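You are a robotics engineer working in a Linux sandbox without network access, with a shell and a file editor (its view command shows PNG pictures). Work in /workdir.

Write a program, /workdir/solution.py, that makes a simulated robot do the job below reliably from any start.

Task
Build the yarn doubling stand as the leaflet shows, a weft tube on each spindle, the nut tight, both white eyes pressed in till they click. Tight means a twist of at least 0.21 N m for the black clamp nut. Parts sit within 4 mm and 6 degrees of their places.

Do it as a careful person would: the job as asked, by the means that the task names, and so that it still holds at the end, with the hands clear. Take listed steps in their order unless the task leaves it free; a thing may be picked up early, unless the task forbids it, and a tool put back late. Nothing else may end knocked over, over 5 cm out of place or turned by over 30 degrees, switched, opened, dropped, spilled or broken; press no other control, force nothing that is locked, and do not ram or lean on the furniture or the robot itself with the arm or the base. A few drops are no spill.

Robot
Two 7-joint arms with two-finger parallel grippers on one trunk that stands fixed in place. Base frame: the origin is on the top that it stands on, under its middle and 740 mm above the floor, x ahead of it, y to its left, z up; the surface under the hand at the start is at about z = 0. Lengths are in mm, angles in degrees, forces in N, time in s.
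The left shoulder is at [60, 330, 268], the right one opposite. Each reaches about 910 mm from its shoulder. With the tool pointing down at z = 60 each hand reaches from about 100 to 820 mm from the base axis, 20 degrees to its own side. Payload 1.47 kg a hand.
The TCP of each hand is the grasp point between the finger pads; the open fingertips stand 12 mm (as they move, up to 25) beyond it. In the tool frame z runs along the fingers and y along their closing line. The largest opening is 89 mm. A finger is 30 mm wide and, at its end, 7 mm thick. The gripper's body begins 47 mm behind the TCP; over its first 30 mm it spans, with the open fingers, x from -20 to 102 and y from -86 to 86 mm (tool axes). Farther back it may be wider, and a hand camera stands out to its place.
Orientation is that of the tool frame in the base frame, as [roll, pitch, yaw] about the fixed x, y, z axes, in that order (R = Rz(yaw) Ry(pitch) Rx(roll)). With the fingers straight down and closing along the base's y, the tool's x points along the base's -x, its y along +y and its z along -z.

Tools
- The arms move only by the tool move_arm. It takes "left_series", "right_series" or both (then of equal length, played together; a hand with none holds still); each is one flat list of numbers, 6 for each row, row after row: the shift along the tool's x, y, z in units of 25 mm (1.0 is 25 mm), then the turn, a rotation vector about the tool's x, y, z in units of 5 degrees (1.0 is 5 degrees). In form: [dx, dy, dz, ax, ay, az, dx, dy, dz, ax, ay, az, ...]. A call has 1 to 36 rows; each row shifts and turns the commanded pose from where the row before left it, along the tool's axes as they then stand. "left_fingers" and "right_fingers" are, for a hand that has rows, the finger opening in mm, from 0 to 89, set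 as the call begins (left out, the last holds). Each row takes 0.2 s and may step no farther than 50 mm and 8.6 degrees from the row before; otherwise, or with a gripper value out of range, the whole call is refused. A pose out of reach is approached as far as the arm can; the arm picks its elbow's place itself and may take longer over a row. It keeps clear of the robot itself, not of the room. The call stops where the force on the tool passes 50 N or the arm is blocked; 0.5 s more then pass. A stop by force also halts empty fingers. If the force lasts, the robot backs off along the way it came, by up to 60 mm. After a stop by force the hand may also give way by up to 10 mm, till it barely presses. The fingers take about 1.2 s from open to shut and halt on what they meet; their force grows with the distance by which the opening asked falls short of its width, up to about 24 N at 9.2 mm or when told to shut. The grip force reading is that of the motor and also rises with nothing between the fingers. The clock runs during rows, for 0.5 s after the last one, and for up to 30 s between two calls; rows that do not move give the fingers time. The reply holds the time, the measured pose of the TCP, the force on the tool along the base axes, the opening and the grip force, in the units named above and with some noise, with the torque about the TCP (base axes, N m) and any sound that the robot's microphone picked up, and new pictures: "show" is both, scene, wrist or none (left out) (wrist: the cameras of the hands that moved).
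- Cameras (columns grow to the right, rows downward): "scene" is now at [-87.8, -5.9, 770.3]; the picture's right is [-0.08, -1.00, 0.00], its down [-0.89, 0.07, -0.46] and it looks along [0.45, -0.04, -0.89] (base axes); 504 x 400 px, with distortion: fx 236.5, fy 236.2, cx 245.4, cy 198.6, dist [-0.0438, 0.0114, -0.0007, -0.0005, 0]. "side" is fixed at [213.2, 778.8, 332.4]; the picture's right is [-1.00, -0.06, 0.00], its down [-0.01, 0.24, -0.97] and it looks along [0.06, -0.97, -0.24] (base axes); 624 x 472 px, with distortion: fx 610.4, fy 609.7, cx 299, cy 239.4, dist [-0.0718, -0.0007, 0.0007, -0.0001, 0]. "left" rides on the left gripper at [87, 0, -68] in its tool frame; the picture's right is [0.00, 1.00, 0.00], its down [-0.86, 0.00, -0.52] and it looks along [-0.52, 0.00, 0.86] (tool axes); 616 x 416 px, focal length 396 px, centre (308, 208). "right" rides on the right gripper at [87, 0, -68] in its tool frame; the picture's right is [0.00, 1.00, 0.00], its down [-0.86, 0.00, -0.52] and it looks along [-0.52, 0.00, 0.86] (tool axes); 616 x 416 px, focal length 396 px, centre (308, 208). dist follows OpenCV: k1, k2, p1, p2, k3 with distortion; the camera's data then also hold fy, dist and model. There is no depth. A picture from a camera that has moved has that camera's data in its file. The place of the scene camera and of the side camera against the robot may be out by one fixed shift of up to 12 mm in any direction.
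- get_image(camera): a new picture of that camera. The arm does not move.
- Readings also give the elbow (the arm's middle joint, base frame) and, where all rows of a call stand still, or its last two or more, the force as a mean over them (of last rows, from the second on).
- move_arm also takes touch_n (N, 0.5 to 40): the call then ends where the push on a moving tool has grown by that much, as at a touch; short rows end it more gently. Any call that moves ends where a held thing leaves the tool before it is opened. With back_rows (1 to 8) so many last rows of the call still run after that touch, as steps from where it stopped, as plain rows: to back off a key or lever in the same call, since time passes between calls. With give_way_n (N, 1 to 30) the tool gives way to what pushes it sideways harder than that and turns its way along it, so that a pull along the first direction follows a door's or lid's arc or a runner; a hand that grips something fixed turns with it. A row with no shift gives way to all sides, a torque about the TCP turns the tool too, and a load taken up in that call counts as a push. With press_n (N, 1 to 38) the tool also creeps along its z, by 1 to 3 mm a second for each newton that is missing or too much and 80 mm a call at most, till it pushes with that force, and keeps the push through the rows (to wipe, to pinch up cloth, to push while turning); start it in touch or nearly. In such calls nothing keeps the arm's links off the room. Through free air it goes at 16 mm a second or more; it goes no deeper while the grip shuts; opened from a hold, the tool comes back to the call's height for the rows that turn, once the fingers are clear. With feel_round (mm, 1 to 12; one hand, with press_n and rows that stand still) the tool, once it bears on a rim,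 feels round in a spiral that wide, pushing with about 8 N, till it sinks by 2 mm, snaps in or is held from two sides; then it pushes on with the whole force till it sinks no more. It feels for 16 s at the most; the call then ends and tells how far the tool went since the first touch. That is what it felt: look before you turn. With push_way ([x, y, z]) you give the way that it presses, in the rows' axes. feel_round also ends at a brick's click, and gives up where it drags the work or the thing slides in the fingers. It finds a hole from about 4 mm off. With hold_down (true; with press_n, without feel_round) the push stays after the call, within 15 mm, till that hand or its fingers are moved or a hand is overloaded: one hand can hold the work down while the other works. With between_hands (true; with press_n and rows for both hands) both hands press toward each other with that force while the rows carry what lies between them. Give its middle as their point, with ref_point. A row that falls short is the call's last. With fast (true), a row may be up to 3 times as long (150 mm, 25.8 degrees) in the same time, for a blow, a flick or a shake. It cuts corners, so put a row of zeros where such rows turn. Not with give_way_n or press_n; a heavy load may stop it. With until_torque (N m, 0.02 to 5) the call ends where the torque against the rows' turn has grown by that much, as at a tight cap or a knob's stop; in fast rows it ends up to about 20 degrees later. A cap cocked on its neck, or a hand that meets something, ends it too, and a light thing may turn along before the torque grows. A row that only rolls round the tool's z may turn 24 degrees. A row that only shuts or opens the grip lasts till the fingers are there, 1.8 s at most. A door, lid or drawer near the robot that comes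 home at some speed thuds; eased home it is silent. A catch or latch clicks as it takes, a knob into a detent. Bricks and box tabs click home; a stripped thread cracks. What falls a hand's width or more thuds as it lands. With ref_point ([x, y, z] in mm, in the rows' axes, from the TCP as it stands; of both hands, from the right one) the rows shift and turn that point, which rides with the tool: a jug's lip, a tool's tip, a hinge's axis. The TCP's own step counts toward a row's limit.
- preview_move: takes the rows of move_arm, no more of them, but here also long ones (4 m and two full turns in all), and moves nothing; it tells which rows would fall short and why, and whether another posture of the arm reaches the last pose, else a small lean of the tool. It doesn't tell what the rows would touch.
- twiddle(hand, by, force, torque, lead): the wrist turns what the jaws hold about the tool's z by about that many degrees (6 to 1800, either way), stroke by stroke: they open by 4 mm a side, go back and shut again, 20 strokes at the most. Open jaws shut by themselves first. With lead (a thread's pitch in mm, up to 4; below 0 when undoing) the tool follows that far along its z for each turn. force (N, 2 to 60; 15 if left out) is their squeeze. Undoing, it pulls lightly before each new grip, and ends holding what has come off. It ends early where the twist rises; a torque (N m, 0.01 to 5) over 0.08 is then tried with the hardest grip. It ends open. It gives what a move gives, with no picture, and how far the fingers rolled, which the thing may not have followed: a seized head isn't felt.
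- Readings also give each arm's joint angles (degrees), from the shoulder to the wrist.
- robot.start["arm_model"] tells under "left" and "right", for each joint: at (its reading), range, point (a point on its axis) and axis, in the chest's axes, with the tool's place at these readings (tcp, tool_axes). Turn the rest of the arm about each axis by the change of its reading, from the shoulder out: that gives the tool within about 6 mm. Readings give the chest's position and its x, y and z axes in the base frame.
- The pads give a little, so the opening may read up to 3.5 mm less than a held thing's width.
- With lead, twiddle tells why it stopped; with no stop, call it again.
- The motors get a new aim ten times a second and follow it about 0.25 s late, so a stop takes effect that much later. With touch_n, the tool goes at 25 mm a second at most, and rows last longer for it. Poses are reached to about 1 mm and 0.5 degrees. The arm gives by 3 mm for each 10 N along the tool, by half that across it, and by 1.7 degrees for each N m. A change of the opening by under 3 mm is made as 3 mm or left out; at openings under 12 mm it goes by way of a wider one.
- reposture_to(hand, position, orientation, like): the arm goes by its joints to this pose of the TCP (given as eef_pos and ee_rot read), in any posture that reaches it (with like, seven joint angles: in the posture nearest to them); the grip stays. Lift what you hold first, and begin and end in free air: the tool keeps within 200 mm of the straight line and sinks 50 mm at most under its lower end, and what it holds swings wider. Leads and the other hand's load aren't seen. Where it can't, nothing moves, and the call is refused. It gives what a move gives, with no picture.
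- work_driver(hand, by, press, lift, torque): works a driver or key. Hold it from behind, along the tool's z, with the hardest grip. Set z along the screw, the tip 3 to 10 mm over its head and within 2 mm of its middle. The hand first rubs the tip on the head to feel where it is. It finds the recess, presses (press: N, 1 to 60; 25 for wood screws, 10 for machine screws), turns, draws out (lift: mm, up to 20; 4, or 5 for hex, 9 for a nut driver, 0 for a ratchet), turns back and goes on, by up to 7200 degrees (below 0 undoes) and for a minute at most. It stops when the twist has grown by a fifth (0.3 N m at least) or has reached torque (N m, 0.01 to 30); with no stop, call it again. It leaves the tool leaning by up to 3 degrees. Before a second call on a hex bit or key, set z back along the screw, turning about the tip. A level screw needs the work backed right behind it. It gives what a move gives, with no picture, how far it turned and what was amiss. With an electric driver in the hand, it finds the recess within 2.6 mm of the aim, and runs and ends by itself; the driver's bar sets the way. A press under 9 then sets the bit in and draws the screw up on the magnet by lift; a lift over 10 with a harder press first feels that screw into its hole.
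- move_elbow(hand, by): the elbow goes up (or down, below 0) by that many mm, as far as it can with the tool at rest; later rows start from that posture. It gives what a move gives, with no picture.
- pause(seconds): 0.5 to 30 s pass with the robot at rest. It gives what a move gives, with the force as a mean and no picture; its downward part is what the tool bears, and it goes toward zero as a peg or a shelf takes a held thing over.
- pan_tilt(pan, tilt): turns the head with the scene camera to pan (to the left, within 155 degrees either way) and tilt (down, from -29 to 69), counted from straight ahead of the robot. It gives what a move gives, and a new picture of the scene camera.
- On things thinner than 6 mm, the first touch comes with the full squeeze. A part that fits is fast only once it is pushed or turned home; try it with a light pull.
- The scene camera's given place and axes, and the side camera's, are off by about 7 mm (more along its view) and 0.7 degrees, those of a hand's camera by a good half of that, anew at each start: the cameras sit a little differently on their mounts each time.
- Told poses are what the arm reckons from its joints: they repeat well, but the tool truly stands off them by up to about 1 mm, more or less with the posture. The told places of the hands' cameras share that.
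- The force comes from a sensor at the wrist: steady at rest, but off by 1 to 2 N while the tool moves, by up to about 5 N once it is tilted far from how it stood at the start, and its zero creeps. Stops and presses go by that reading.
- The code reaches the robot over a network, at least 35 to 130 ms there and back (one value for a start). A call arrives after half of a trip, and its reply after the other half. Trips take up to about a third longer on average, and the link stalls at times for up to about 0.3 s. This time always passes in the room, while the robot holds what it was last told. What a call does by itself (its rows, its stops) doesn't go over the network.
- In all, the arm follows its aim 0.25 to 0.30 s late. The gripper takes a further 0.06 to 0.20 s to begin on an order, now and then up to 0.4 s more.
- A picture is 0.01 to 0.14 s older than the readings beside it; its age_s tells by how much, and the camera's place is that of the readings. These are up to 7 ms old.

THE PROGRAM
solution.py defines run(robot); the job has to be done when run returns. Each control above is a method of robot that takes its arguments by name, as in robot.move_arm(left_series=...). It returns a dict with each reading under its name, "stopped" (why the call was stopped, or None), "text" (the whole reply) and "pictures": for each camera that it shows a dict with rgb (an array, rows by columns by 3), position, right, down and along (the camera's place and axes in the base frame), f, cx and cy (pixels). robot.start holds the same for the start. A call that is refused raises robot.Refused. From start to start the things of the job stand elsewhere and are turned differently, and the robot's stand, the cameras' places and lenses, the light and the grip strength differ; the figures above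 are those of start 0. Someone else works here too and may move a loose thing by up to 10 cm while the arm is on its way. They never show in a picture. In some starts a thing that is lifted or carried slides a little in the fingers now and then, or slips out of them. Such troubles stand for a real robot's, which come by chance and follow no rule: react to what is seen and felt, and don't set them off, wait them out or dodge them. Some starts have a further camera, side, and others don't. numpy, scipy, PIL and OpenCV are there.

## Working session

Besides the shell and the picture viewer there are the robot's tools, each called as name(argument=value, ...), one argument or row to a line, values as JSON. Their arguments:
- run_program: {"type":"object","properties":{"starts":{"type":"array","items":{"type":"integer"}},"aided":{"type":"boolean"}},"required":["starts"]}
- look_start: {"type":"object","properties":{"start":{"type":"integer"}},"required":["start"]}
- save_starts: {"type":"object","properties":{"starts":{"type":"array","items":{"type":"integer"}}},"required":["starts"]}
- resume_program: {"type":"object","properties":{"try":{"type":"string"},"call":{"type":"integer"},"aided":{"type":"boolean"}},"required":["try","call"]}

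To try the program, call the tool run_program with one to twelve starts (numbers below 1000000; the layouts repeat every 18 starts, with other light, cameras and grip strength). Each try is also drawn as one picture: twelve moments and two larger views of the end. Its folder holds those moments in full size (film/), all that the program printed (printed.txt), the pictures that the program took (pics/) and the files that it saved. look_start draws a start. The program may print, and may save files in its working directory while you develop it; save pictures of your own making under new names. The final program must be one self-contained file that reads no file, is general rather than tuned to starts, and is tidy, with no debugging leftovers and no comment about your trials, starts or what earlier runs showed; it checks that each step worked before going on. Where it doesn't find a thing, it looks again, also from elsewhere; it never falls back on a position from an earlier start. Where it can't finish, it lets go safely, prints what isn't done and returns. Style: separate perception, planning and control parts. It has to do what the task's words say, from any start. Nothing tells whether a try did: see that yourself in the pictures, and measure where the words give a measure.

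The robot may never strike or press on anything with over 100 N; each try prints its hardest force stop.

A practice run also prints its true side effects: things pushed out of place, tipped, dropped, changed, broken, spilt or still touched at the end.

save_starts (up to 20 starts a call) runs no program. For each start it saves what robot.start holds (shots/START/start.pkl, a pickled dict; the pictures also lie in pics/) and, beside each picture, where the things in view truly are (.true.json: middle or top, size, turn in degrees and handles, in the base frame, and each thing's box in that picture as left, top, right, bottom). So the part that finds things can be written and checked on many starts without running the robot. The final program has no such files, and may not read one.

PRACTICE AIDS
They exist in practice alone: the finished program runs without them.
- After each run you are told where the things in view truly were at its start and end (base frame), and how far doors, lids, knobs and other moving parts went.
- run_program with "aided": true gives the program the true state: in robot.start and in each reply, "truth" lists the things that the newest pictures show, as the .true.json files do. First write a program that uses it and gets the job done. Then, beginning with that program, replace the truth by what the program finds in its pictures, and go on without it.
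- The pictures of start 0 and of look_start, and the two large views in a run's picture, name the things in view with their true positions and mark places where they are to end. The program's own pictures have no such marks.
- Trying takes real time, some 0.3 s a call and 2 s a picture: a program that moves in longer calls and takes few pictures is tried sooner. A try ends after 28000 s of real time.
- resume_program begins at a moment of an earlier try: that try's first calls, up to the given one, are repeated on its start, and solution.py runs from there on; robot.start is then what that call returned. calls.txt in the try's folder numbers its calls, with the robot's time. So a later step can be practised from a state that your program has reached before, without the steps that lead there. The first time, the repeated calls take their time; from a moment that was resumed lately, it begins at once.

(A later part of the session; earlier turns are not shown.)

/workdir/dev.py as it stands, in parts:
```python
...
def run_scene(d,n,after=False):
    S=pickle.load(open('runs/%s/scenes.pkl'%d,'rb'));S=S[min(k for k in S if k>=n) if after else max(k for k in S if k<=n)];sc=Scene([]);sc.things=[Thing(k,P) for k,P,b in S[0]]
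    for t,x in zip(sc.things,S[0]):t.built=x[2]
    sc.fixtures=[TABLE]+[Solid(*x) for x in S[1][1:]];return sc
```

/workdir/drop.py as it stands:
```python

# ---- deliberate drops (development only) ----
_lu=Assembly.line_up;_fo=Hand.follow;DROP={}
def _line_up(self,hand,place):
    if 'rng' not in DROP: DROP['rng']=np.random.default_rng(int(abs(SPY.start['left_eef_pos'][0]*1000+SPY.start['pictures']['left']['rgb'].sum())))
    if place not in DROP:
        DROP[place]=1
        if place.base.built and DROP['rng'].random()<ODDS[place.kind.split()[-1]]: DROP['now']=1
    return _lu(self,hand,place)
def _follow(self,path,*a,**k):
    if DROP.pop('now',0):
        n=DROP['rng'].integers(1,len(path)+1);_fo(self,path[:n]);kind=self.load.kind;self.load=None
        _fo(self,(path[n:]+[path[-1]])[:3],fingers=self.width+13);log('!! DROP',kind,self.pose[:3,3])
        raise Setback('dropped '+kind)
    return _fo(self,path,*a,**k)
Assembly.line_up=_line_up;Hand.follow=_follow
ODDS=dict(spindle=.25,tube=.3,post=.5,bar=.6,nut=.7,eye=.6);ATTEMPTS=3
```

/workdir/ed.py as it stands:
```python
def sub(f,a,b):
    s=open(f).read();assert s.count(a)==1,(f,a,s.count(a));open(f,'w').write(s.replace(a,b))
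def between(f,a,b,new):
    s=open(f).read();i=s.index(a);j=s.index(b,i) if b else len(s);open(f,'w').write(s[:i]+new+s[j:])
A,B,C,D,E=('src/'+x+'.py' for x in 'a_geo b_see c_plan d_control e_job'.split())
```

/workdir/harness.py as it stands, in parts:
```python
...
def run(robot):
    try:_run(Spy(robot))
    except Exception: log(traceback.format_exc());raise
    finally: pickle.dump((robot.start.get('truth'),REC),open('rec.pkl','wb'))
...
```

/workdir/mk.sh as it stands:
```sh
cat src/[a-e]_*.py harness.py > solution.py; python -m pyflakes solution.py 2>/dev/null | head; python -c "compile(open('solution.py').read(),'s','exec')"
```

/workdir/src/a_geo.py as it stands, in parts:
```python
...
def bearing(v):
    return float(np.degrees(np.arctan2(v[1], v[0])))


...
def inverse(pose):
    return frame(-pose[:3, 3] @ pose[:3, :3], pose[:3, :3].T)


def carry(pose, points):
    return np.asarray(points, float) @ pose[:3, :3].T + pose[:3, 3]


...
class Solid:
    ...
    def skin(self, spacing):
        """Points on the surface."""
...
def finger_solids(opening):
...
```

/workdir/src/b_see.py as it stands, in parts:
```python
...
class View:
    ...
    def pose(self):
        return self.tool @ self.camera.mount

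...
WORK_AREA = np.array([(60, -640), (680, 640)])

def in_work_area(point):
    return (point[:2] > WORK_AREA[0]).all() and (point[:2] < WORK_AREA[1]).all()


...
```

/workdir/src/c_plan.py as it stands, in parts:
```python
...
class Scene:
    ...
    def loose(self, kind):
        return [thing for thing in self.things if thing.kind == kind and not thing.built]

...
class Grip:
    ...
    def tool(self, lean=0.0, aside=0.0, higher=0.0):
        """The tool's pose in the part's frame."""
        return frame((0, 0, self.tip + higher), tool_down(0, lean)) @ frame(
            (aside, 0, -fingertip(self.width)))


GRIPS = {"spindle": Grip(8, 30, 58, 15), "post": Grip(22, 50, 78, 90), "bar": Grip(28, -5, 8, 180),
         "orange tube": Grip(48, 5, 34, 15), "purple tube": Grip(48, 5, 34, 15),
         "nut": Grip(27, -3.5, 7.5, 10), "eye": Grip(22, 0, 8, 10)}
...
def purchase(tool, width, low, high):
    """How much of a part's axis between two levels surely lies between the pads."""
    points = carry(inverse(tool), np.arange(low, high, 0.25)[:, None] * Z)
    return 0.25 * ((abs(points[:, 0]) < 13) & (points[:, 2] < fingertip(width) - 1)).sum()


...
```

```bash
cd /workdir; python - <<'E'
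exec(open('ed.py').read())
sub(B,'''def in_work_area(point):
    return (point[:2] > WORK_AREA[0]).all() and (point[:2] < WORK_AREA[1]).all()''','''def in_work_area(points):
    return ((points[..., :2] > WORK_AREA[0]) & (points[..., :2] < WORK_AREA[1])).all(-1)''')
E
grep -n in_work_area src/*.py; cat t7.py; cat dev.py; (timeout 560 python t7.py 0 > o0.txt 2>&1 &) ; timeout 560 python t7.py 1 > o1.txt 2>&1; cat o0.txt o1.txt | cut -c1-250
```

```text
src/b_see.py:307:def in_work_area(points):
src/b_see.py:333:            ray = ray[in_work_area(ray) & (size > 0.3) & (size < 4) & (gap > 2) & (gap < shape.reach + 5)
exec(open('dev.py').read())
def bench():
    b=Workbench.__new__(Workbench);b.scene=Scene([np.array((60,330,268.)),np.array((60,-330,268.))]);b.mirages=[];return b
if __name__=='__main__':
  for d in DATA[int(sys.argv[1])::2]:
    V=load(d);tr=alltruth(V[:1]+V);S=[v for v in V if v.tag=='survey'];b=bench()
    t=Thing('block',[T for k,T,_ in tr if k=='block'][0]);t.built=True;b.scene.things.append(t);b.scene.fixtures+=find_leaflet(S);b.take_stock(S)
    o=[k for k in SHAPES if b.scene.missing(k)]
    for t in b.scene.things:
        e=min(apart(t.pose,T) for k,T,_ in tr if k==t.kind)
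        if e>3:o.append('%s %.0f'%(t.kind,e))
    for tag in sorted(set(v.tag for v in V if v.tag.startswith('see'))):
        S=[v for v in V if v.tag==tag];k=tag[4:].rstrip('2')
        if not b.scene.loose(k): continue
        t=min(b.scene.loose(k),key=lambda t:norm(S[0].project(t.pose[:3,3])-S[0].centre));b.views_of=lambda *a:S
        ok=b.inspect(None,t,0);e,tl=min((apart(t.pose,T),tl) for kk,T,tl in tr if kk==k);a=angle_between(t.pose[:3,2],Z)
        if not ok or e>2 or abs(a-tl)>3:o.append('I:%s %s %.1f %.0f(%d)'%(k,ok,e,a,tl))
    print(d[-2:],o,end=' ',flush=True)
import os;os.environ["OMP_NUM_THREADS"]=os.environ["OPENBLAS_NUM_THREADS"]="1"
import glob,pickle,time,sys
for _f in sorted(glob.glob('/workdir/src/[a-e]_*.py')): exec(compile(open(_f).read(),_f,'exec'))
np.set_printoptions(suppress=True,precision=2,linewidth=200)
KIND={'dark oak block':'block','steel spindle':'spindle','orange weft tube':'orange tube','purple weft tube':'purple tube','square post':'post','guide bar':'bar','black clamp nut':'nut','white thread eye':'eye','fittings board':'fittings board','weft board':'weft board'}
def tposes(truth):
    o=[]
    for t in truth:
        if t['name'] in KIND:
            k=KIND[t['name']];c=np.array(t['centre'],float)
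            if 'board' in k:c[2]=0
            elif t['tilt'] in (0,180): c[2]=np.mean(t['foot_top_z'])
            o.append((k,frame(c,turn(Z,t['yaw'])@turn(X,180 if t['tilt']>170 else 0)),t['tilt']))
    return o
def loadrec(d,told=False):
    t,R=pickle.load(open(d+'/rec.pkl','rb'));cams={'left':Camera(),'right':Camera()};V=[]
    for r in R:
        c=r['pic'];c['rgb']=cv2.imdecode(c['rgb'],1)
        tool=frame(r['p'],r['R'])
        if told: tool=frame(c['position'],Rotation.from_matrix(np.c_[c['right'],c['down'],c['along']]).as_matrix())@inverse(CAMERA_MOUNT)
        v=View(c,cams[r['side']],tool,r['w']);v.tag=r['tag'];v.side=r['side'];v.truth=r['truth'];v.rec=r;V.append(v)
    return t,V
def overlay(v,items,centre=None,r=None,out=400,screens=(),gamma=1):
    im=(255*(v.rgb[...,::-1]/255.)**gamma).astype('u1')
    if centre is None: s=out/616;o=np.zeros(2);sz=(out,int(416*s))
    else:
        rp=r*v.focal/norm(centre-v.pose[:3,3]);s=out/(2*rp);o=v.project(np.array(centre,float))-rp;sz=(out,out)
    im=cv2.warpAffine(im,np.array([[s,0,-o[0]*s],[0,s,-o[1]*s]]),sz,flags=cv2.INTER_CUBIC)
    for sh,T in items:
        c=Contour(sh,T,v,screens)
        for p,ol in zip((c.pixels-o)*s,c.outline): cv2.circle(im,(int(p[0]*16),int(p[1]*16)),14,(0,0,255) if ol else (255,255,0),-1,cv2.LINE_AA,4)
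    return im
def sheet(ims,cols,f='pics/a.png'):
    h=max(i.shape[0] for i in ims);w=max(i.shape[1] for i in ims)
    M=np.zeros((h*((len(ims)+cols-1)//cols),w*min(cols,len(ims)),3),np.uint8)
    for k,i in enumerate(ims):M[k//cols*h:k//cols*h+i.shape[0],k%cols*w:k%cols*w+i.shape[1]]=i
    cv2.imwrite(f,M)
def load(d):
    t,V=loadrec(d)
    M=pickle.load(open('mounts.pkl','rb'))
    for v in V: v.camera.mount=M.get((d,v.side),v.rec['mount'])
    return V
DATA=sorted(glob.glob('runs/009*')+glob.glob('runs/010*'))
def alltruth(V):
    n={}
    for v in V:
        tp=tposes(v.truth)
        for k in set(x[0] for x in tp):
            l=[x for x in tp if x[0]==k]
            if len(l)>=len(n.get(k,[])): n[k]=l
    return [x for l in n.values() for x in l]
def run_views(d):
    t,R=pickle.load(open('runs/'+d+'/rec.pkl','rb'));cams={'left':Camera(),'right':Camera()}
    def get(i):
        r=R[i];c=dict(r['pic']);c['rgb']=cv2.imdecode(c['rgb'],1);cam=cams[r['side']];cam.mount=[x for x in R if x['side']==r['side']][-1]['mount'];v=View(c,cam,frame(r['p'],r['R']),r['w']);v.rec=r;return v
    for s in cams: get([i for i,r in enumerate(R) if r['side']==s][8]).colours
    return R,get
def run_scene(d,n,after=False):
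    S=pickle.load(open('runs/%s/scenes.pkl'%d,'rb'));S=S[min(k for k in S if k>=n) if after else max(k for k in S if k<=n)];sc=Scene([]);sc.things=[Thing(k,P) for k,P,b in S[0]]
    for t,x in zip(sc.things,S[0]):t.built=x[2]
    sc.fixtures=[TABLE]+[Solid(*x) for x in S[1][1:]];return sc
18 [] 20 [] 22 [] 26 [] 32 [] 34 ['I:spindle True 2.3 0(0)', 'I:spindle True 2.6 0(0)'] 19 [] 21 [] 23 [] 29 [] 33 [] 35 ['eye 4', 'I:bar True 2.9 1(0)', 'I:eye True 3.5 1(0)', 'I:nut True 4.5 0(0)'] 
```

```bash
cd /workdir; sh mk.sh; cat drop.py >> solution.py; cat st.sh lg.sh
```

```text
# st.sh dir pattern n : step trace from the first line matching pattern
grep -E '^(>|=|!!)' runs/$1/log.txt | awk -v p="$2" '$0~p{f=1} f' | grep -v take_stock | sed -E 's/ +/ /g; s/\[ /[/g; s/ \]/]/g' | cut -c1-${4:-150} | head -${3:-40}
# lg.sh dir from to : calls from..to compactly
awk -v a=$2 -v b=$3 '/^   #[0-9]/{n=substr($1,2)+0} n>=a&&n<=b' runs/$1/log.txt | grep -v '^   view' | sed -E "s/\|T \[[^]]*\]//; s/\{'(left|right) hand out[^}]*\}/OOR/; s/, / /g; s/ +/ /g; s/series=/n/; s/stopped in row/STOP/; s/ \((left|right) hand\)//; s/the force on the tool changed by as much as was asked/touch/" | cut -c1-${4:-170}
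```

run_program(
  starts=[61,62,68,69],
  aided=true,
)

```text
start 61: the program crashed; ended at 15 s after 7 calls; force stops 0; side effects: none; picture: runs/014_start61/film.png
truly, at the start (base frame, mm): dark oak block middle [369.0, -45.0, 17.0], turned 70.0 degrees; steel spindle middle [378.0, 277.0, 68.0], turned -83.0 degrees; orange weft tube middle [306.0, 326.0, 42.0], turned 76.0 degrees; steel spindle middle [387.0, 198.0, 68.0], turned -83.0 degrees; purple weft tube middle [299.0, 152.0, 44.0], turned -16.0 degrees; square post middle [448.0, -361.0, 109.0], turned -88.0 degrees; guide bar middle [262.0, -257.0, 13.0], turned -14.0 degrees; black clamp nut middle [386.0, -340.0, 14.0], turned 41.0 degrees; white thread eye middle [400.0, -389.0, 16.0], turned -60.0 degrees; white thread eye middle [451.0, -317.0, 16.0], turned 109.0 degrees; weft board middle [338.0, 232.0, 14.0], turned -83.0 degrees; fittings board middle [372.0, -323.0, 13.0], turned -88.0 degrees; doubling stand leaflet middle [610.0, -50.0, 133.0], turned -90.0 degrees
truly, at the end (base frame, mm): dark oak block middle [369.0, -45.0, 17.0], turned 70.0 degrees; steel spindle middle [378.0, 277.0, 68.0], turned -83.0 degrees; orange weft tube middle [306.0, 326.0, 42.0], turned 76.0 degrees; steel spindle middle [387.0, 198.0, 68.0], turned -83.0 degrees; purple weft tube middle [299.0, 152.0, 44.0], turned -16.0 degrees; square post middle [448.0, -361.0, 109.0], turned -88.0 degrees; guide bar middle [262.0, -257.0, 13.0], turned -14.0 degrees; black clamp nut middle [386.0, -340.0, 14.0], turned 41.0 degrees; white thread eye middle [400.0, -389.0, 16.0], turned -60.0 degrees; white thread eye middle [451.0, -317.0, 16.0], turned 109.0 degrees; fittings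 board middle [372.0, -323.0, 13.0], turned -88.0 degrees; doubling stand leaflet middle [610.0, -50.0, 133.0], turned -90.0 degrees; weft board middle [338.0, 232.0, 14.0], turned -83.0 degrees
Traceback (most recent call last):
  File "solution.py", line 1955, in run
    try:_run(Spy(robot))
        ~~~~^^^^^^^^^^^^
  File "solution.py", line 1905, in run
    bench.prepare()
    ~~~~~~~~~~~~~^^
  File "solution.py", line 1578, in prepare
    self.calibrate(hand, self.view_from(hand, self.lookout(hand, 20)))
                         ~~~~~~~~~~~~~~^^^^^^^^^^^^^^^^^^^^^^^^^^^^^^
  File "solution.py", line 1496, in view_from
    return hand.look(past_load=True)
           ~~~~~~~~~^^^^^^^^^^^^^^^^
  File "solution.py", line 1949, in _spy_look
    REC.append(dict(pic=c,tag=TAG[0],side=self.side,p=v.tool[:3,3],R=v.tool[:3,:3],w=v.opening,truth=SPY.truth,mount=self.camera.mount,call=SPY.n))
                                                                                     ^^^^^^^^^
AttributeError: 'View' object has no attribute 'opening'

start 62: the program crashed; ended at 15 s after 7 calls; force stops 0; side effects: none; picture: runs/014_start62/film.png
truly, at the start (base frame, mm): dark oak block middle [334.0, 7.0, 17.0], turned -119.0 degrees; steel spindle middle [375.0, 349.0, 68.0], turned -68.0 degrees; orange weft tube middle [306.0, 351.0, 44.0], turned -147.0 degrees; steel spindle middle [406.0, 275.0, 68.0], turned -68.0 degrees; purple weft tube middle [443.0, 325.0, 41.0], turned -162.0 degrees; square post middle [442.0, -320.0, 109.0], turned -88.0 degrees; guide bar middle [238.0, -275.0, 12.0], turned -93.0 degrees; black clamp nut middle [344.0, -211.0, 14.0], turned 44.0 degrees; white thread eye middle [346.0, -343.0, 16.0], turned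 87.0 degrees; white thread eye middle [400.0, -349.0, 16.0], turned -51.0 degrees; weft board middle [349.0, 295.0, 14.0], turned -68.0 degrees; doubling stand leaflet middle [611.0, 14.0, 133.0], turned -90.0 degrees; fittings board middle [365.0, -283.0, 13.0], turned -88.0 degrees
truly, at the end (base frame, mm): dark oak block middle [334.0, 7.0, 17.0], turned -119.0 degrees; steel spindle middle [375.0, 349.0, 68.0], turned -68.0 degrees; orange weft tube middle [306.0, 351.0, 44.0], turned -147.0 degrees; steel spindle middle [406.0, 275.0, 68.0], turned -68.0 degrees; purple weft tube middle [443.0, 325.0, 41.0], turned -162.0 degrees; square post middle [442.0, -320.0, 109.0], turned -88.0 degrees; guide bar middle [238.0, -275.0, 12.0], turned -93.0 degrees; black clamp nut middle [344.0, -211.0, 14.0], turned 44.0 degrees; white thread eye middle [346.0, -343.0, 16.0], turned 87.0 degrees; white thread eye middle [400.0, -349.0, 16.0], turned -51.0 degrees; doubling stand leaflet middle [611.0, 14.0, 133.0], turned -90.0 degrees; fittings board middle [365.0, -283.0, 13.0], turned -88.0 degrees; weft board middle [349.0, 295.0, 14.0], turned -68.0 degrees
Traceback (most recent call last):
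  File "solution.py", line 1955, in run
    try:_run(Spy(robot))
        ~~~~^^^^^^^^^^^^
  File "solution.py", line 1905, in run
    bench.prepare()
    ~~~~~~~~~~~~~^^
  File "solution.py", line 1578, in prepare
    self.calibrate(hand, self.view_from(hand, self.lookout(hand, 20)))
                         ~~~~~~~~~~~~~~^^^^^^^^^^^^^^^^^^^^^^^^^^^^^^
  File "solution.py", line 1496, in view_from
    return hand.look(past_load=True)
           ~~~~~~~~~^^^^^^^^^^^^^^^^
  File "solution.py", line 1949, in _spy_look
    REC.append(dict(pic=c,tag=TAG[0],side=self.side,p=v.tool[:3,3],R=v.tool[:3,:3],w=v.opening,truth=SPY.truth,mount=self.camera.mount,call=SPY.n))
                                                                                     ^^^^^^^^^
AttributeError: 'View' object has no attribute 'opening'

start 68: the program crashed; ended at 15 s after 7 calls; force stops 0; side effects: none; picture: runs/014_start68/film.png
truly, at the start (base frame, mm): dark oak block middle [237.0, 11.0, 17.0], turned 21.0 degrees; steel spindle middle [339.0, 363.0, 68.0], turned -93.0 degrees; orange weft tube middle [205.0, 264.0, 44.0], turned 27.0 degrees; steel spindle middle [335.0, 283.0, 68.0], turned -93.0 degrees; purple weft tube middle [390.0, 276.0, 41.0], turned 15.0 degrees; square post middle [390.0, -300.0, 109.0], turned -92.0 degrees; guide bar middle [414.0, -233.0, 14.0], turned 7.0 degrees; black clamp nut middle [190.0, -304.0, 10.0], turned 85.0 degrees; white thread eye middle [284.0, -246.0, 16.0], turned -67.0 degrees; white thread eye middle [227.0, -237.0, 17.0], turned -133.0 degrees; fittings board middle [316.0, -257.0, 13.0], turned -92.0 degrees; doubling stand leaflet middle [560.0, 50.0, 133.0], turned -90.0 degrees; weft board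 middle [292.0, 325.0, 14.0], turned -93.0 degrees
truly, at the end (base frame, mm): dark oak block middle [237.0, 11.0, 17.0], turned 21.0 degrees; steel spindle middle [339.0, 363.0, 68.0], turned -93.0 degrees; orange weft tube middle [205.0, 264.0, 44.0], turned 27.0 degrees; steel spindle middle [335.0, 283.0, 68.0], turned -93.0 degrees; purple weft tube middle [390.0, 276.0, 41.0], turned 15.0 degrees; square post middle [390.0, -300.0, 109.0], turned -92.0 degrees; guide bar middle [414.0, -233.0, 14.0], turned 7.0 degrees; black clamp nut middle [190.0, -304.0, 10.0], turned 85.0 degrees; white thread eye middle [284.0, -246.0, 16.0], turned -67.0 degrees; white thread eye middle [227.0, -237.0, 17.0], turned -133.0 degrees; doubling stand leaflet middle [560.0, 50.0, 133.0], turned -90.0 degrees; fittings board middle [316.0, -257.0, 13.0], turned -92.0 degrees; weft board middle [292.0, 325.0, 14.0], turned -93.0 degrees
Traceback (most recent call last):
  File "solution.py", line 1955, in run
    try:_run(Spy(robot))
        ~~~~^^^^^^^^^^^^
  File "solution.py", line 1905, in run
    bench.prepare()
    ~~~~~~~~~~~~~^^
  File "solution.py", line 1578, in prepare
    self.calibrate(hand, self.view_from(hand, self.lookout(hand, 20)))
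                         ~~~~~~~~~~~~~~^^^^^^^^^^^^^^^^^^^^^^^^^^^^^^
  File "solution.py", line 1496, in view_from
    return hand.look(past_load=True)
           ~~~~~~~~~^^^^^^^^^^^^^^^^
  File "solution.py", line 1949, in _spy_look
    REC.append(dict(pic=c,tag=TAG[0],side=self.side,p=v.tool[:3,3],R=v.tool[:3,:3],w=v.opening,truth=SPY.truth,mount=self.camera.mount,call=SPY.n))
                                                                                     ^^^^^^^^^
AttributeError: 'View' object has no attribute 'opening'

start 69: the program crashed; ended at 15 s after 7 calls; force stops 0; side effects: none; picture: runs/014_start69/film.png
truly, at the start (base frame, mm): dark oak block middle [314.0, 51.0, 17.0], turned 171.0 degrees; steel spindle middle [385.0, 344.0, 68.0], turned -100.0 degrees; orange weft tube middle [429.0, 273.0, 41.0], turned -169.0 degrees; steel spindle middle [371.0, 266.0, 68.0], turned -100.0 degrees; purple weft tube middle [259.0, 268.0, 44.0], turned 31.0 degrees; square post middle [434.0, -319.0, 109.0], turned -96.0 degrees; guide bar middle [368.0, -179.0, 13.0], turned 2.0 degrees; black clamp nut middle [335.0, -304.0, 14.0], turned 144.0 degrees; white thread eye middle [416.0, -261.0, 16.0], turned -100.0 degrees; white thread eye middle [230.0, -309.0, 10.0], turned -93.0 degrees; fittings board middle [364.0, -271.0, 13.0], turned -96.0 degrees; doubling stand leaflet middle [609.0, 14.0, 133.0], turned -91.0 degrees; weft board middle [334.0, 313.0, 14.0], turned -100.0 degrees
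truly, at the end (base frame, mm): dark oak block middle [314.0, 51.0, 17.0], turned 171.0 degrees; steel spindle middle [385.0, 344.0, 68.0], turned -100.0 degrees; orange weft tube middle [429.0, 273.0, 41.0], turned -169.0 degrees; steel spindle middle [371.0, 266.0, 68.0], turned -100.0 degrees; purple weft tube middle [259.0, 268.0, 44.0], turned 31.0 degrees; square post middle [434.0, -319.0, 109.0], turned -96.0 degrees; guide bar middle [368.0, -179.0, 13.0], turned 2.0 degrees; black clamp nut middle [335.0, -304.0, 14.0], turned 144.0 degrees; white thread eye middle [416.0, -261.0, 16.0], turned -100.0 degrees; white thread eye middle [230.0, -309.0, 10.0], turned -93.0 degrees; doubling stand leaflet middle [609.0, 14.0, 133.0], turned -91.0 degrees; fittings board middle [364.0, -271.0, 13.0], turned -96.0 degrees; weft board middle [334.0, 313.0, 14.0], turned -100.0 degrees
Traceback (most recent call last):
  File "solution.py", line 1955, in run
    try:_run(Spy(robot))
        ~~~~^^^^^^^^^^^^
  File "solution.py", line 1905, in run
    bench.prepare()
    ~~~~~~~~~~~~~^^
  File "solution.py", line 1578, in prepare
    self.calibrate(hand, self.view_from(hand, self.lookout(hand, 20)))
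                         ~~~~~~~~~~~~~~^^^^^^^^^^^^^^^^^^^^^^^^^^^^^^
  File "solution.py", line 1496, in view_from
    return hand.look(past_load=True)
           ~~~~~~~~~^^^^^^^^^^^^^^^^
  File "solution.py", line 1949, in _spy_look
    REC.append(dict(pic=c,tag=TAG[0],side=self.side,p=v.tool[:3,3],R=v.tool[:3,:3],w=v.opening,truth=SPY.truth,mount=self.camera.mount,call=SPY.n))
                                                                                     ^^^^^^^^^
AttributeError: 'View' object has no attribute 'opening'
```

```bash
cd /workdir; sed -i 's/w=v.opening/w=self.opening/; s/except Exception: log(traceback.format_exc());raise/except Exception: log(traceback.format_exc());print("CRASH",traceback.format_exc()[-300:])/' harness.py; sh mk.sh; cat drop.py >> solution.py
```

```text
(no output)
```

run_program(
  starts=[61,68,69],
  aided=true,
)

```text
start 61: the program ran to its end; ended at 1899 s after 781 calls; force stops 0; side effects: none; picture: runs/015_start61/film.png
truly, at the start (base frame, mm): dark oak block middle [369.0, -45.0, 17.0], turned 70.0 degrees; steel spindle middle [378.0, 277.0, 68.0], turned -83.0 degrees; orange weft tube middle [306.0, 326.0, 42.0], turned 76.0 degrees; steel spindle middle [387.0, 198.0, 68.0], turned -83.0 degrees; purple weft tube middle [299.0, 152.0, 44.0], turned -16.0 degrees; square post middle [448.0, -361.0, 109.0], turned -88.0 degrees; guide bar middle [262.0, -257.0, 13.0], turned -14.0 degrees; black clamp nut middle [386.0, -340.0, 14.0], turned 41.0 degrees; white thread eye middle [400.0, -389.0, 16.0], turned -60.0 degrees; white thread eye middle [451.0, -317.0, 16.0], turned 109.0 degrees; weft board middle [338.0, 232.0, 14.0], turned -83.0 degrees; fittings board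 middle [372.0, -323.0, 13.0], turned -88.0 degrees; doubling stand leaflet middle [610.0, -50.0, 133.0], turned -90.0 degrees
truly, at the end (base frame, mm): dark oak block middle [369.0, -45.0, 17.0], turned 70.0 degrees; steel spindle middle [341.0, -120.0, 72.0], turned -95.0 degrees; orange weft tube middle [397.0, 30.0, 72.0], turned 56.0 degrees; steel spindle middle [397.0, 30.0, 72.0], turned -168.0 degrees; purple weft tube middle [341.0, -120.0, 72.0], turned -78.0 degrees; square post middle [369.0, -45.0, 113.0], turned 160.0 degrees; guide bar middle [369.0, -45.0, 195.0], turned 68.0 degrees; black clamp nut middle [369.0, -45.0, 210.0], turned -31.0 degrees; white thread eye middle [339.0, -119.0, 203.0], turned -68.0 degrees; white thread eye middle [399.0, 29.0, 203.0], turned -109.0 degrees; blue towel middle [290.0, 516.0, 26.0], its own corners [[234.0, 430.0, 9.0], [267.0, 485.0, 1.0], [325.0, 600.0, 1.0], [230.0, 480.0, 14.0]], 16% lying open; fittings board middle [372.0, -323.0, 13.0], turned -88.0 degrees; weft board middle [338.0, 232.0, 14.0], turned -83.0 degrees
Setback: dropped spindle.
Setback: dropped post.
Setback: dropped bar.
Setback: dropped nut.
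Setback: the right hand found no clear way.
Setback: dropped eye.
The stand is built.

start 68: the program ran to its end; ended at 1754 s after 692 calls; force stops 0; side effects: none; picture: runs/015_start68/film.png
truly, at the start (base frame, mm): dark oak block middle [237.0, 11.0, 17.0], turned 21.0 degrees; steel spindle middle [339.0, 363.0, 68.0], turned -93.0 degrees; orange weft tube middle [205.0, 264.0, 44.0], turned 27.0 degrees; steel spindle middle [335.0, 283.0, 68.0], turned -93.0 degrees; purple weft tube middle [390.0, 276.0, 41.0], turned 15.0 degrees; square post middle [390.0, -300.0, 109.0], turned -92.0 degrees; guide bar middle [414.0, -233.0, 14.0], turned 7.0 degrees; black clamp nut middle [190.0, -304.0, 10.0], turned 85.0 degrees; white thread eye middle [284.0, -246.0, 16.0], turned -67.0 degrees; white thread eye middle [227.0, -237.0, 17.0], turned -133.0 degrees; fittings board middle [316.0, -257.0, 13.0], turned -92.0 degrees; doubling stand leaflet middle [560.0, 50.0, 133.0], turned -90.0 degrees; weft board middle [292.0, 325.0, 14.0], turned -93.0 degrees
truly, at the end (base frame, mm): dark oak block middle [237.0, 11.0, 17.0], turned 21.0 degrees; steel spindle middle [162.0, -18.0, 72.0], turned -144.0 degrees; orange weft tube middle [310.0, 39.0, 72.0], turned 57.0 degrees; steel spindle middle [311.0, 39.0, 72.0], turned -114.0 degrees; purple weft tube middle [162.0, -19.0, 72.0], turned -75.0 degrees; square post middle [237.0, 10.0, 113.0], turned 21.0 degrees; guide bar middle [237.0, 10.0, 195.0], turned 22.0 degrees; black clamp nut middle [237.0, 10.0, 210.0], turned 92.0 degrees; white thread eye middle [335.0, -100.0, 9.0], turned -64.0 degrees; white thread eye middle [227.0, -237.0, 17.0], turned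 -133.0 degrees; weft board middle [292.0, 325.0, 14.0], turned -93.0 degrees; fittings board middle [316.0, -257.0, 13.0], turned -92.0 degrees; blue towel middle [240.0, 616.0, 26.0], its own corners [[184.0, 530.0, 9.0], [217.0, 585.0, 1.0], [275.0, 700.0, 1.0], [180.0, 580.0, 14.0]], 16% lying open
Setback: dropped post.
Setback: dropped nut.
Setback: dropped eye.
Setback: there is no room to take hold of the eye.
Setback: there is no room to take hold of the eye.
Stopped, as the eye could not be fitted. Not done: eye, eye.

start 69: the program ran to its end; ended at 1342 s after 521 calls; force stops 0; side effects: none; picture: runs/015_start69/film.png
truly, at the start (base frame, mm): dark oak block middle [314.0, 51.0, 17.0], turned 171.0 degrees; steel spindle middle [385.0, 344.0, 68.0], turned -100.0 degrees; orange weft tube middle [429.0, 273.0, 41.0], turned -169.0 degrees; steel spindle middle [371.0, 266.0, 68.0], turned -100.0 degrees; purple weft tube middle [259.0, 268.0, 44.0], turned 31.0 degrees; square post middle [434.0, -319.0, 109.0], turned -96.0 degrees; guide bar middle [368.0, -179.0, 13.0], turned 2.0 degrees; black clamp nut middle [335.0, -304.0, 14.0], turned 144.0 degrees; white thread eye middle [416.0, -261.0, 16.0], turned -100.0 degrees; white thread eye middle [230.0, -309.0, 10.0], turned -93.0 degrees; fittings board middle [364.0, -271.0, 13.0], turned -96.0 degrees; doubling stand leaflet middle [609.0, 14.0, 133.0], turned -91.0 degrees; weft board middle [334.0, 313.0, 14.0], turned -100.0 degrees
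truly, at the end (base frame, mm): dark oak block middle [314.0, 51.0, 17.0], turned 170.0 degrees; steel spindle middle [393.0, 38.0, 72.0], turned -114.0 degrees; orange weft tube middle [234.0, 64.0, 72.0], turned 142.0 degrees; steel spindle middle [235.0, 65.0, 72.0], turned -115.0 degrees; purple weft tube middle [391.0, 38.0, 72.0], turned 5.0 degrees; square post middle [314.0, 51.0, 113.0], turned 171.0 degrees; guide bar middle [314.0, 51.0, 195.0], turned -9.0 degrees; black clamp nut middle [314.0, 51.0, 210.0], turned 155.0 degrees; white thread eye middle [393.0, -43.0, 9.0], turned 150.0 degrees; white thread eye middle [230.0, -309.0, 10.0], turned -93.0 degrees; weft board middle [334.0, 313.0, 14.0], turned -100.0 degrees; blue towel middle [290.0, 566.0, 26.0], its own corners [[234.0, 480.0, 9.0], [267.0, 535.0, 1.0], [325.0, 650.0, 1.0], [230.0, 530.0, 14.0]], 16% lying open; fittings board middle [364.0, -271.0, 13.0], turned -96.0 degrees
Setback: dropped orange tube.
Setback: dropped post.
Setback: dropped eye.
Setback: there is no room to take hold of the eye.
Setback: there is no room to take hold of the eye.
Stopped, as the eye could not be fitted. Not done: eye, eye.
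```

```bash
cd /workdir; sh st.sh 015_start68 'DROP eye' 30; sh st.sh 015_start69 'DROP eye' 30; grep -n -B3 -A3 'no clear way' runs/015_start61/log.txt | cut -c1-200
```

```text
!! DROP eye [287.5 -245.3 188.6]
!! SETBACK #461 line_up dropped eye
> let_go #461
> install #463 eye 1
> sight_block #467
= sits #475 v142 False r0.13 [-29.8 -286.3 -186.4 4.5 3.3 148.8] eye [283. -247.3 16.1] tilt 4.1 err [6. -8.3 1.1] tilt 59
> survey #475 0
= inspect #495 v150 True r0.82 eye [276.3 -239.3 14.9] tilt 59.7 err [-0.7 -0.3 -0.1] tilt 59
> pick #495
= close_in #506 v151 r0.86 lean 48 open 14 eye [276.1 -239.1 14.9] tilt 59.8 err [0.1 -0.1 -0.1] tilt 60
= check_hold #507 v152 [-6.7 0.2 26.1] [-42.8 0.4] r0.85 w21.5 err [-0.2 -0.3 -0.1] tilt 60
= check_hold #509 v153 [-6.6 0.3 26.] [-42.8 0.5] r0.80 w21.5 err [-1.3 -0.5 -0.2] tilt 60
> put_down #509
= inspect #520 v155 True r0.87 eye [335.7 -98.9 9.4] tilt 59.7 err [0.7 -0.9 0.4] tilt 59
> pick #520
= close_in #528 v156 r0.94 lean 48 open 14 eye [335.3 -99. 9.4] tilt 59.8 err [0.3 0. 0.4] tilt 59
= check_hold #529 v157 [-8.2 0.2 25.5] [-42.5 0.6] r0.83 w21.5 err [-0.2 -0.3 0.5] tilt 59
= check_hold #531 v158 [-8.1 0.4 25.5] [-42.6 0.9] r0.76 w21.5 err [-0.5 -0.8 0.6] tilt 59
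> put_down #531
= inspect #541 v160 True r0.87 eye [335.6 -98. 9.8] tilt 59.5 err [0.6 -1. 0.8] tilt 59
> pick #541
= close_in #549 v161 r0.93 lean 48 open 14 eye [335.3 -98. 9.7] tilt 59.6 err [0.3 -0. 0.7] tilt 59
= check_hold #550 v162 [-8.3 0.4 24.7] [-42.4 0.1] r0.84 w21.5 err [0.1 -0.4 0.8] tilt 59
= check_hold #552 v163 [-8.2 0.5 24.7] [-42.3 -0.] r0.81 w21.5 err [-0.1 -0.7 0.3] tilt 59
> put_down #552
= inspect #562 v165 True r0.89 eye [336.6 -98.6 9.1] tilt 59.5 err [-0.4 -0.6 0.1] tilt 59
> pick #562
= close_in #572 v166 r0.90 lean 40 open 14 eye [336.2 -98.4 9.] tilt 59.5 err [0.2 -0.4 0.] tilt 60
= check_hold #573 v167 [-8.9 0.3 23.8] [-37.1 -0.2] r0.80 w20.9 err [0.1 -0.7 0.1] tilt 60
= check_hold #575 v168 [-8.9 0.4 23.8] [-37.1 -0.5] r0.84 w20.9 err [0.1 -0.8 0.2] tilt 60
!! DROP eye [272.8 -5.2 228.1]
!! SETBACK #465 line_up dropped eye
> let_go #465
> install #467 eye 1
> sight_block #471
= sits #479 v140 False r0.17 [182. -324.8 -186.7 0.4 0. 107.1] eye [416.1 -260.3 16.8] tilt 0.3 err [186.1 48.7 6.8] tilt 90
> survey #479 0
= inspect #500 v148 True r0.79 eye [392.5 -42.7 9.9] tilt 57.8 err [-0.5 0.3 0.9] tilt 58
> pick #500
> pick #500
> pick #500
> pick #500
!! SETBACK #501 install there is no room to take hold of the eye
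> let_go #501
> install #501 eye 2
> sight_block #505
= sits #513 v154 False r0.17 [158.4 -107.2 -193.7 -68.1 -16. -112.5] eye [392.5 -42.7 9.9] tilt 57.8 err [-0.5 0.3 0.9] tilt 58
= inspect #520 v156 True r0.84 eye [392.1 -42.4 9.4] tilt 57.7 err [-0.9 0.6 0.4] tilt 58
> pick #520
> pick #520
> pick #520
> pick #520
!! SETBACK #521 install there is no room to take hold of the eye
> let_go #521
> let_go #521
817-   #521 1175.1 r move_elbow by=200 [318.7, -229.1, 88.1] F [-0.2, -0.6, -0.6] w 88.8  {'right hand out of reach, approached as far as the arm can': 'row 1'} |T [0.1, -0.04, 0.01] [-179.9, -0.2, 12
818-   #522 1176.1 r  series=2 [318.8, -228.9, 88.3] F [-0.4, -0.7, -0.7] w 88.8   |T [0.11, -0.07, 0.01] [-180.0, -0.2, 125.9] [ 48 -27 -30 165 -20  40 -90]
819-   view 154 right inspect
820:!! SETBACK #522 inspect the right hand found no clear way
821-> let_go #522
822-   #523 1179.6 r  series=6 [318.6, -228.8, 133.2] F [-0.7, -0.6, -1.0] w 88.8   |T [0.11, -0.09, 0.01] [-180.0, -0.2, 125.9] [ 47 -35 -27 162 -19  52 -90]
823-   #524 1184.2 r  series=19 [370.1, -420.1, 329.6] F [0.6, 0.2, -0.6] w 88.8   |T [-0.02, 0.05, 0.0] [-180.0, -19.8, -0.3] [  2 -49 -15 144  -9  64  -8]
```

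```bash
cd /workdir; sh lg.sh 015_start68 509 528 | cut -c1-150; cat t6.py; python - <<'E'
exec(open('dev.py').read())
for d,n in (('015_start68',495),('015_start68',520),('015_start68',541),('015_start69',500)):
    sc=run_scene(d,n)
    for t in sc.loose('eye'): print(d,n,t.pose[:3,3],t.pose[:3,2],bearing(t.pose[:3,2]))
E
```

```text
 #509 1298.0 r n2 [281.0 -236.4 86.0] F [-1.0 -0.1 -0.2] w 21.5 [167.8 -10.7 -42.6] [ 8 -27 28 166 -2 48 77]
= check_hold #509 v153 [-6.6 0.3 26. ] [-42.8 0.5] r0.80 w21.5 err [-1.3 -0.5 -0.2] tilt 60
> put_down #509
 #510 1310.6 r n6 [340.2 -94.6 80.1] F [-1.1 -0.1 -0.1] w 21.5 [167.8 -10.8 -42.5] [ 6 5 40 138 -18 52 102]
 #511 1311.5 r move_elbow by=200 [340.4 -94.8 80.1] F [-1.1 0.2 0.1] w 21.5 OOR [167.5 -10.4 -43.0] [ 6 5 40 138 -17 52 102]
 #512 1316.5 r touch_n=3 n27 [340.6 -95.6 35.1] F [-1.4 0.1 0.0] w 21.5 STOP 22: touch [167.5 -10.4 -43.0] [ 8 13 37 139 -26 46 109]
 #513 1317.7 r fingers=34.5 n1 [340.6 -95.6 35.0] F [-1.0 -0.1 -0.5] w 34.8 [167.5 -10.4 -43.0] [ 8 13 37 139 -26 46 109]
 #514 1318.5 r n1 [340.6 -95.6 35.1] F [-1.2 -0.1 -0.5] w 34.8 [167.5 -10.4 -43.0] [ 8 13 37 139 -26 46 109]
 #515 1321.1 r n9 [341.1 -75.4 102.9] F [-1.1 0.0 0.0] w 34.8 [167.5 -10.4 -43.0] [ 8 4 40 134 -15 57 102]
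 #516 1322.7 r fingers=89.0 n1 [341.0 -75.5 102.6] F [-1.2 0.2 -0.2] w 88.7 [167.5 -10.4 -43.0] [ 8 4 40 134 -15 57 102]
 #517 1327.8 r n22 [334.6 -97.1 87.0] F [-1.1 0.4 0.6] w 88.7 [-180.0 -0.1 75.3] [ 20 -7 20 150 4 36 -38]
 #518 1328.8 r n2 [334.7 -97.4 87.1] F [-1.0 0.2 0.2] w 88.7 [179.9 -0.2 75.3] [ 20 -7 20 150 4 36 -38]
 #519 1331.2 r n9 [336.4 -97.9 86.7] F [-1.1 0.0 0.3] w 88.7 [179.9 -0.2 10.2] [ 15 -7 25 150 5 36 26]
 #520 1332.2 r n2 [336.1 -98.2 86.6] F [-1.0 0.5 0.1] w 88.7 [179.9 -0.2 10.3] [ 15 -7 25 150 5 36 26]
= inspect #520 v155 True r0.87 eye [335.7 -98.9 9.4] tilt 59.7 err [ 0.7 -0.9 0.4] tilt 59
> pick #520
 #521 1336.5 r fingers=36.0 n1 [336.1 -98.2 86.5] F [-1.2 0.3 0.1] w 36.0 [179.9 -0.2 10.3] [ 15 -7 25 150 5 36 26]
 #522 1339.0 r n9 [341.1 -88.8 65.2] F [-1.3 0.1 0.0] w 36.0 [168.2 -10.9 -42.3] [ 17 7 29 138 -19 49 104]
 #523 1339.9 r n2 [341.2 -88.7 65.9] F [-1.2 0.2 0.1] w 36.0 [168.3 -10.8 -42.2] [ 17 7 29 138 -19 49 104]
 #524 1340.9 r n1 [341.2 -88.7 65.9] F [-1.3 -0.1 0.3] w 36.0 [168.3 -10.8 -42.2] [ 17 7 29 138 -19 49 104]
 #525 1345.5 r touch_n=4 n20 [340.9 -97.7 35.3] F [-1.0 0.0 -0.2] w 36.0 [168.2 -10.8 -42.2] [ 17 11 27 140 -24 44 107]
 #526 1346.5 r touch_n=8 n2 [340.9 -97.6 35.4] F [-1.1 0.1 -0.1] w 36.0 [168.3 -10.8 -42.2] [ 17 11 27 140 -24 44 107]
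 #527 1347.9 r fingers=0.0 n1 [340.9 -97.6 35.5] F [-1.3 0.3 0.4] w 21.5 [168.3 -10.8 -42.2] [ 17 11 27 140 -24 44 107]
 #528 1348.8 r n2 [340.9 -97.6 35.5] F [-0.9 0.1 0.4] w 21.5 [168.3 -10.8 -42.2] [ 17 11 27 140 -24 44 107]
= close_in #528 v156 r0.94 lean 48 open 14 eye [335.3 -99. 9.4] tilt 59.8 err [0.3 0. 0.4] tilt 59
exec(open('t4.py').read().split('def plan(')[0])
def plan(K,sc,t):
    i=int(t.pose[1,3]<0);t0=time.time();ob=sc.solids(t);k=t.kind
    tiers=[('top',i,top_grasps(k) if t.pose[2,2]>.4 else (),bool),('low',i,low_grasps(k,t.pose),lambda g:plan_handover(K[i],K[1-i],k,g)),('any',i,any_grasps(k,t.pose),bool),('far',1-i,any_grasps(k,t.pose),bool)]
    for name,j,ways,us in tiers:
        g=plan_grasp(K[j],t.pose,ways,ob,us)
        if g: break
    tm='(%.0fs)'%(time.time()-t0) if time.time()-t0>15 else ''
    if g is None: return 'NONE r%.0f'%norm(t.pose[:2,3]-K[i].shoulder[:2])+tm
    return name+'%.0f/%.0f'%(angle_between((t.pose@g.tool)[:3,2],-Z),angle_between(g.tool[:3,2],-Z))+('*' if name=='top' and not well_held(k,inverse(g.tool),g.width) else '')+tm
def fromrun(d,n,lay):
    S=pickle.load(open('runs/%s/scenes.pkl'%d,'rb'))[n];K,sc=layout(lay);sc.things=[Thing(k,P) for k,P,b in S[0]]
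    for t,x in zip(sc.things,S[0]):t.built=x[2]
    sc.fixtures=[Solid(*x) for x in S[1]];return K,sc
if __name__=='__main__':
  if sys.argv[1]=='0':
    for d,n,lay,k in (('012_start51',360,15,'eye'),('012_start50',270,14,'nut'),('012_start36',413,0,'eye'),('012_start53',381,17,'eye')):
        K,sc=fromrun(d,n,lay);print(d,plan(K,sc,sc.loose(k)[0]),flush=True)
  else:
    rng=np.random.default_rng(int(sys.argv[1]))
    L=(('eye',[turn(Y,90)]),('eye',[turn(Y,59)]),('eye',[turn(Y,180),turn(Y,0)]),('nut',[turn(Y,180),turn(Y,90),turn(Y,32)])),(('spindle',[turn(Y,90)]),('post',[turn(Y,90)]),('orange tube',[turn(Y,90)]),('bar',[turn(X,90),turn(X,180),turn(X,0)]))
    for k,ways in L[int(sys.argv[1])%2]:
        o=[]
        while len(o)<14:
            K,sc=layout(rng.integers(18));t=sc.loose(k)[0];P=frame((rng.uniform(110,330),rng.uniform(-450,-150),0),turn(Z,rng.uniform(0,360))@ways[len(o)%len(ways)]);t.pose=shifted(P,(rng.choice([0,6])-t.shape.lowest(P))*Z)
            for x in sc.things[:]:
                if x.kind in ('post','bar') and k in('eye','nut'): sc.forget(x)
            d=[s.distance(carry(t.pose,t.shape.skin)).min() for s in sc.solids(t)]
            if abs(min(d))<.1 and d[3]>15: o.append(plan(K,sc,t))
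        print(k,*o,sep='|',flush=True)
015_start68 495 [ 276.3  -239.31   14.88] [-0.53  0.68  0.5 ] 127.69243339961993
015_start68 495 [ 228.91 -236.92   20.82] [-0.04  0.23  0.97] 99.15285270490452
015_start68 520 [ 228.91 -236.92   20.82] [-0.04  0.23  0.97] 99.15285270490452
015_start68 520 [335.69 -98.9    9.41] [-0.54  0.68  0.5 ] 128.48340844810014
015_start68 541 [ 228.91 -236.92   20.82] [-0.04  0.23  0.97] 99.15285270490452
015_start68 541 [335.6  -98.01   9.78] [-0.55  0.67  0.51] 129.34133107997903
015_start69 500 [ 230.68 -309.6    11.89] [-1.    0.05  0.01] 177.01865970302475
015_start69 500 [392.52 -42.68   9.86] [0.64 0.55 0.53] 40.64624630297651
```

```bash
cd /workdir; sed -n 1,14p t4.py; python - <<'E'
exec(open('dev.py').read())
g=GRIPS['eye']
for lean in (16,32,40,48):
  o=[]
  for aside in (-11,-8,-4):
   for hi in (0,2):
    t=g.tool(lean,aside,hi);f=np.vstack([s.skin(50) for s in finger_solids(22)])
    o.append(f"{aside},{hi}: low {carry(t,f)[:,2].min():.1f} p {purchase(t,22,0,8):.1f} h{inverse(t)[[0,2],3].round(1)}")
  print(lean,*o,sep=' | ')
E
```

```text
exec(open('dev.py').read())
import json
def layout(n):
    s=pickle.load(open('shots/%d/start.pkl'%n,'rb'));N={}
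    for f in glob.glob('shots/%d/pics/*.true.json'%n):
        tp=tposes(json.load(open(f))['things'])
        for k,P,t in tp:
            if not any(norm(P[:3,3]-Q[:3,3])<3 for Q in N.get(k,[])): N.setdefault(k,[]).append(P)
    K=[Kinematics(s,x) for x in('left','right')];sc=Scene([k.shoulder for k in K]);sc.things=[Thing(k,P) for k,l in N.items() for P in l]
    return K,sc
def plan(K,sc,t):
    i=int(t.pose[1,3]<0);up=t.pose[2,2]>.7;t0=time.time()
    g=plan_grasp(K[i],t.pose,top_grasps(t.kind) if up else low_grasps(t.kind,t.pose),sc.solids(t),lambda g:up or plan_handover(K[i],K[1-i],t.kind,inverse(g.tool),g.width))
    if g is None: return 'NONE r%.0f'%norm(t.pose[:2,3]-K[i].shoulder[:2])
16 | -11,0: low -7.2 p 6.2 h[11. 25.] | -11,2: low -5.2 p 4.8 h[10.4 26.9] | -8,0: low -6.3 p 6.8 h[ 8. 25.] | -8,2: low -4.3 p 4.8 h[ 7.4 26.9] | -4,0: low -5.2 p 6.8 h[ 4. 25.] | -4,2: low -3.2 p 4.8 h[ 3.4 26.9]
32 | -11,0: low -13.8 p 2.8 h[11. 25.] | -11,2: low -11.8 p 2.8 h[ 9.9 26.7] | -8,0: low -12.2 p 6.8 h[ 8. 25.] | -8,2: low -10.2 p 4.8 h[ 6.9 26.7] | -4,0: low -10.1 p 6.8 h[ 4. 25.] | -4,2: low -8.1 p 4.8 h[ 2.9 26.7]
40 | -11,0: low -16.7 p 1.8 h[11. 25.] | -11,2: low -14.7 p 1.8 h[ 9.7 26.5] | -8,0: low -14.8 p 6.5 h[ 8. 25.] | -8,2: low -12.8 p 4.5 h[ 6.7 26.5] | -4,0: low -12.2 p 6.5 h[ 4. 25.] | -4,2: low -10.2 p 4.5 h[ 2.7 26.5]
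48 | -11,0: low -19.3 p 1.2 h[11. 25.] | -11,2: low -17.3 p 1.2 h[ 9.5 26.3] | -8,0: low -17.1 p 5.2 h[ 8. 25.] | -8,2: low -15.1 p 4.5 h[ 6.5 26.3] | -4,0: low -14.1 p 6.5 h[ 4. 25.] | -4,2: low -12.1 p 4.5 h[ 2.5 26.3]
```

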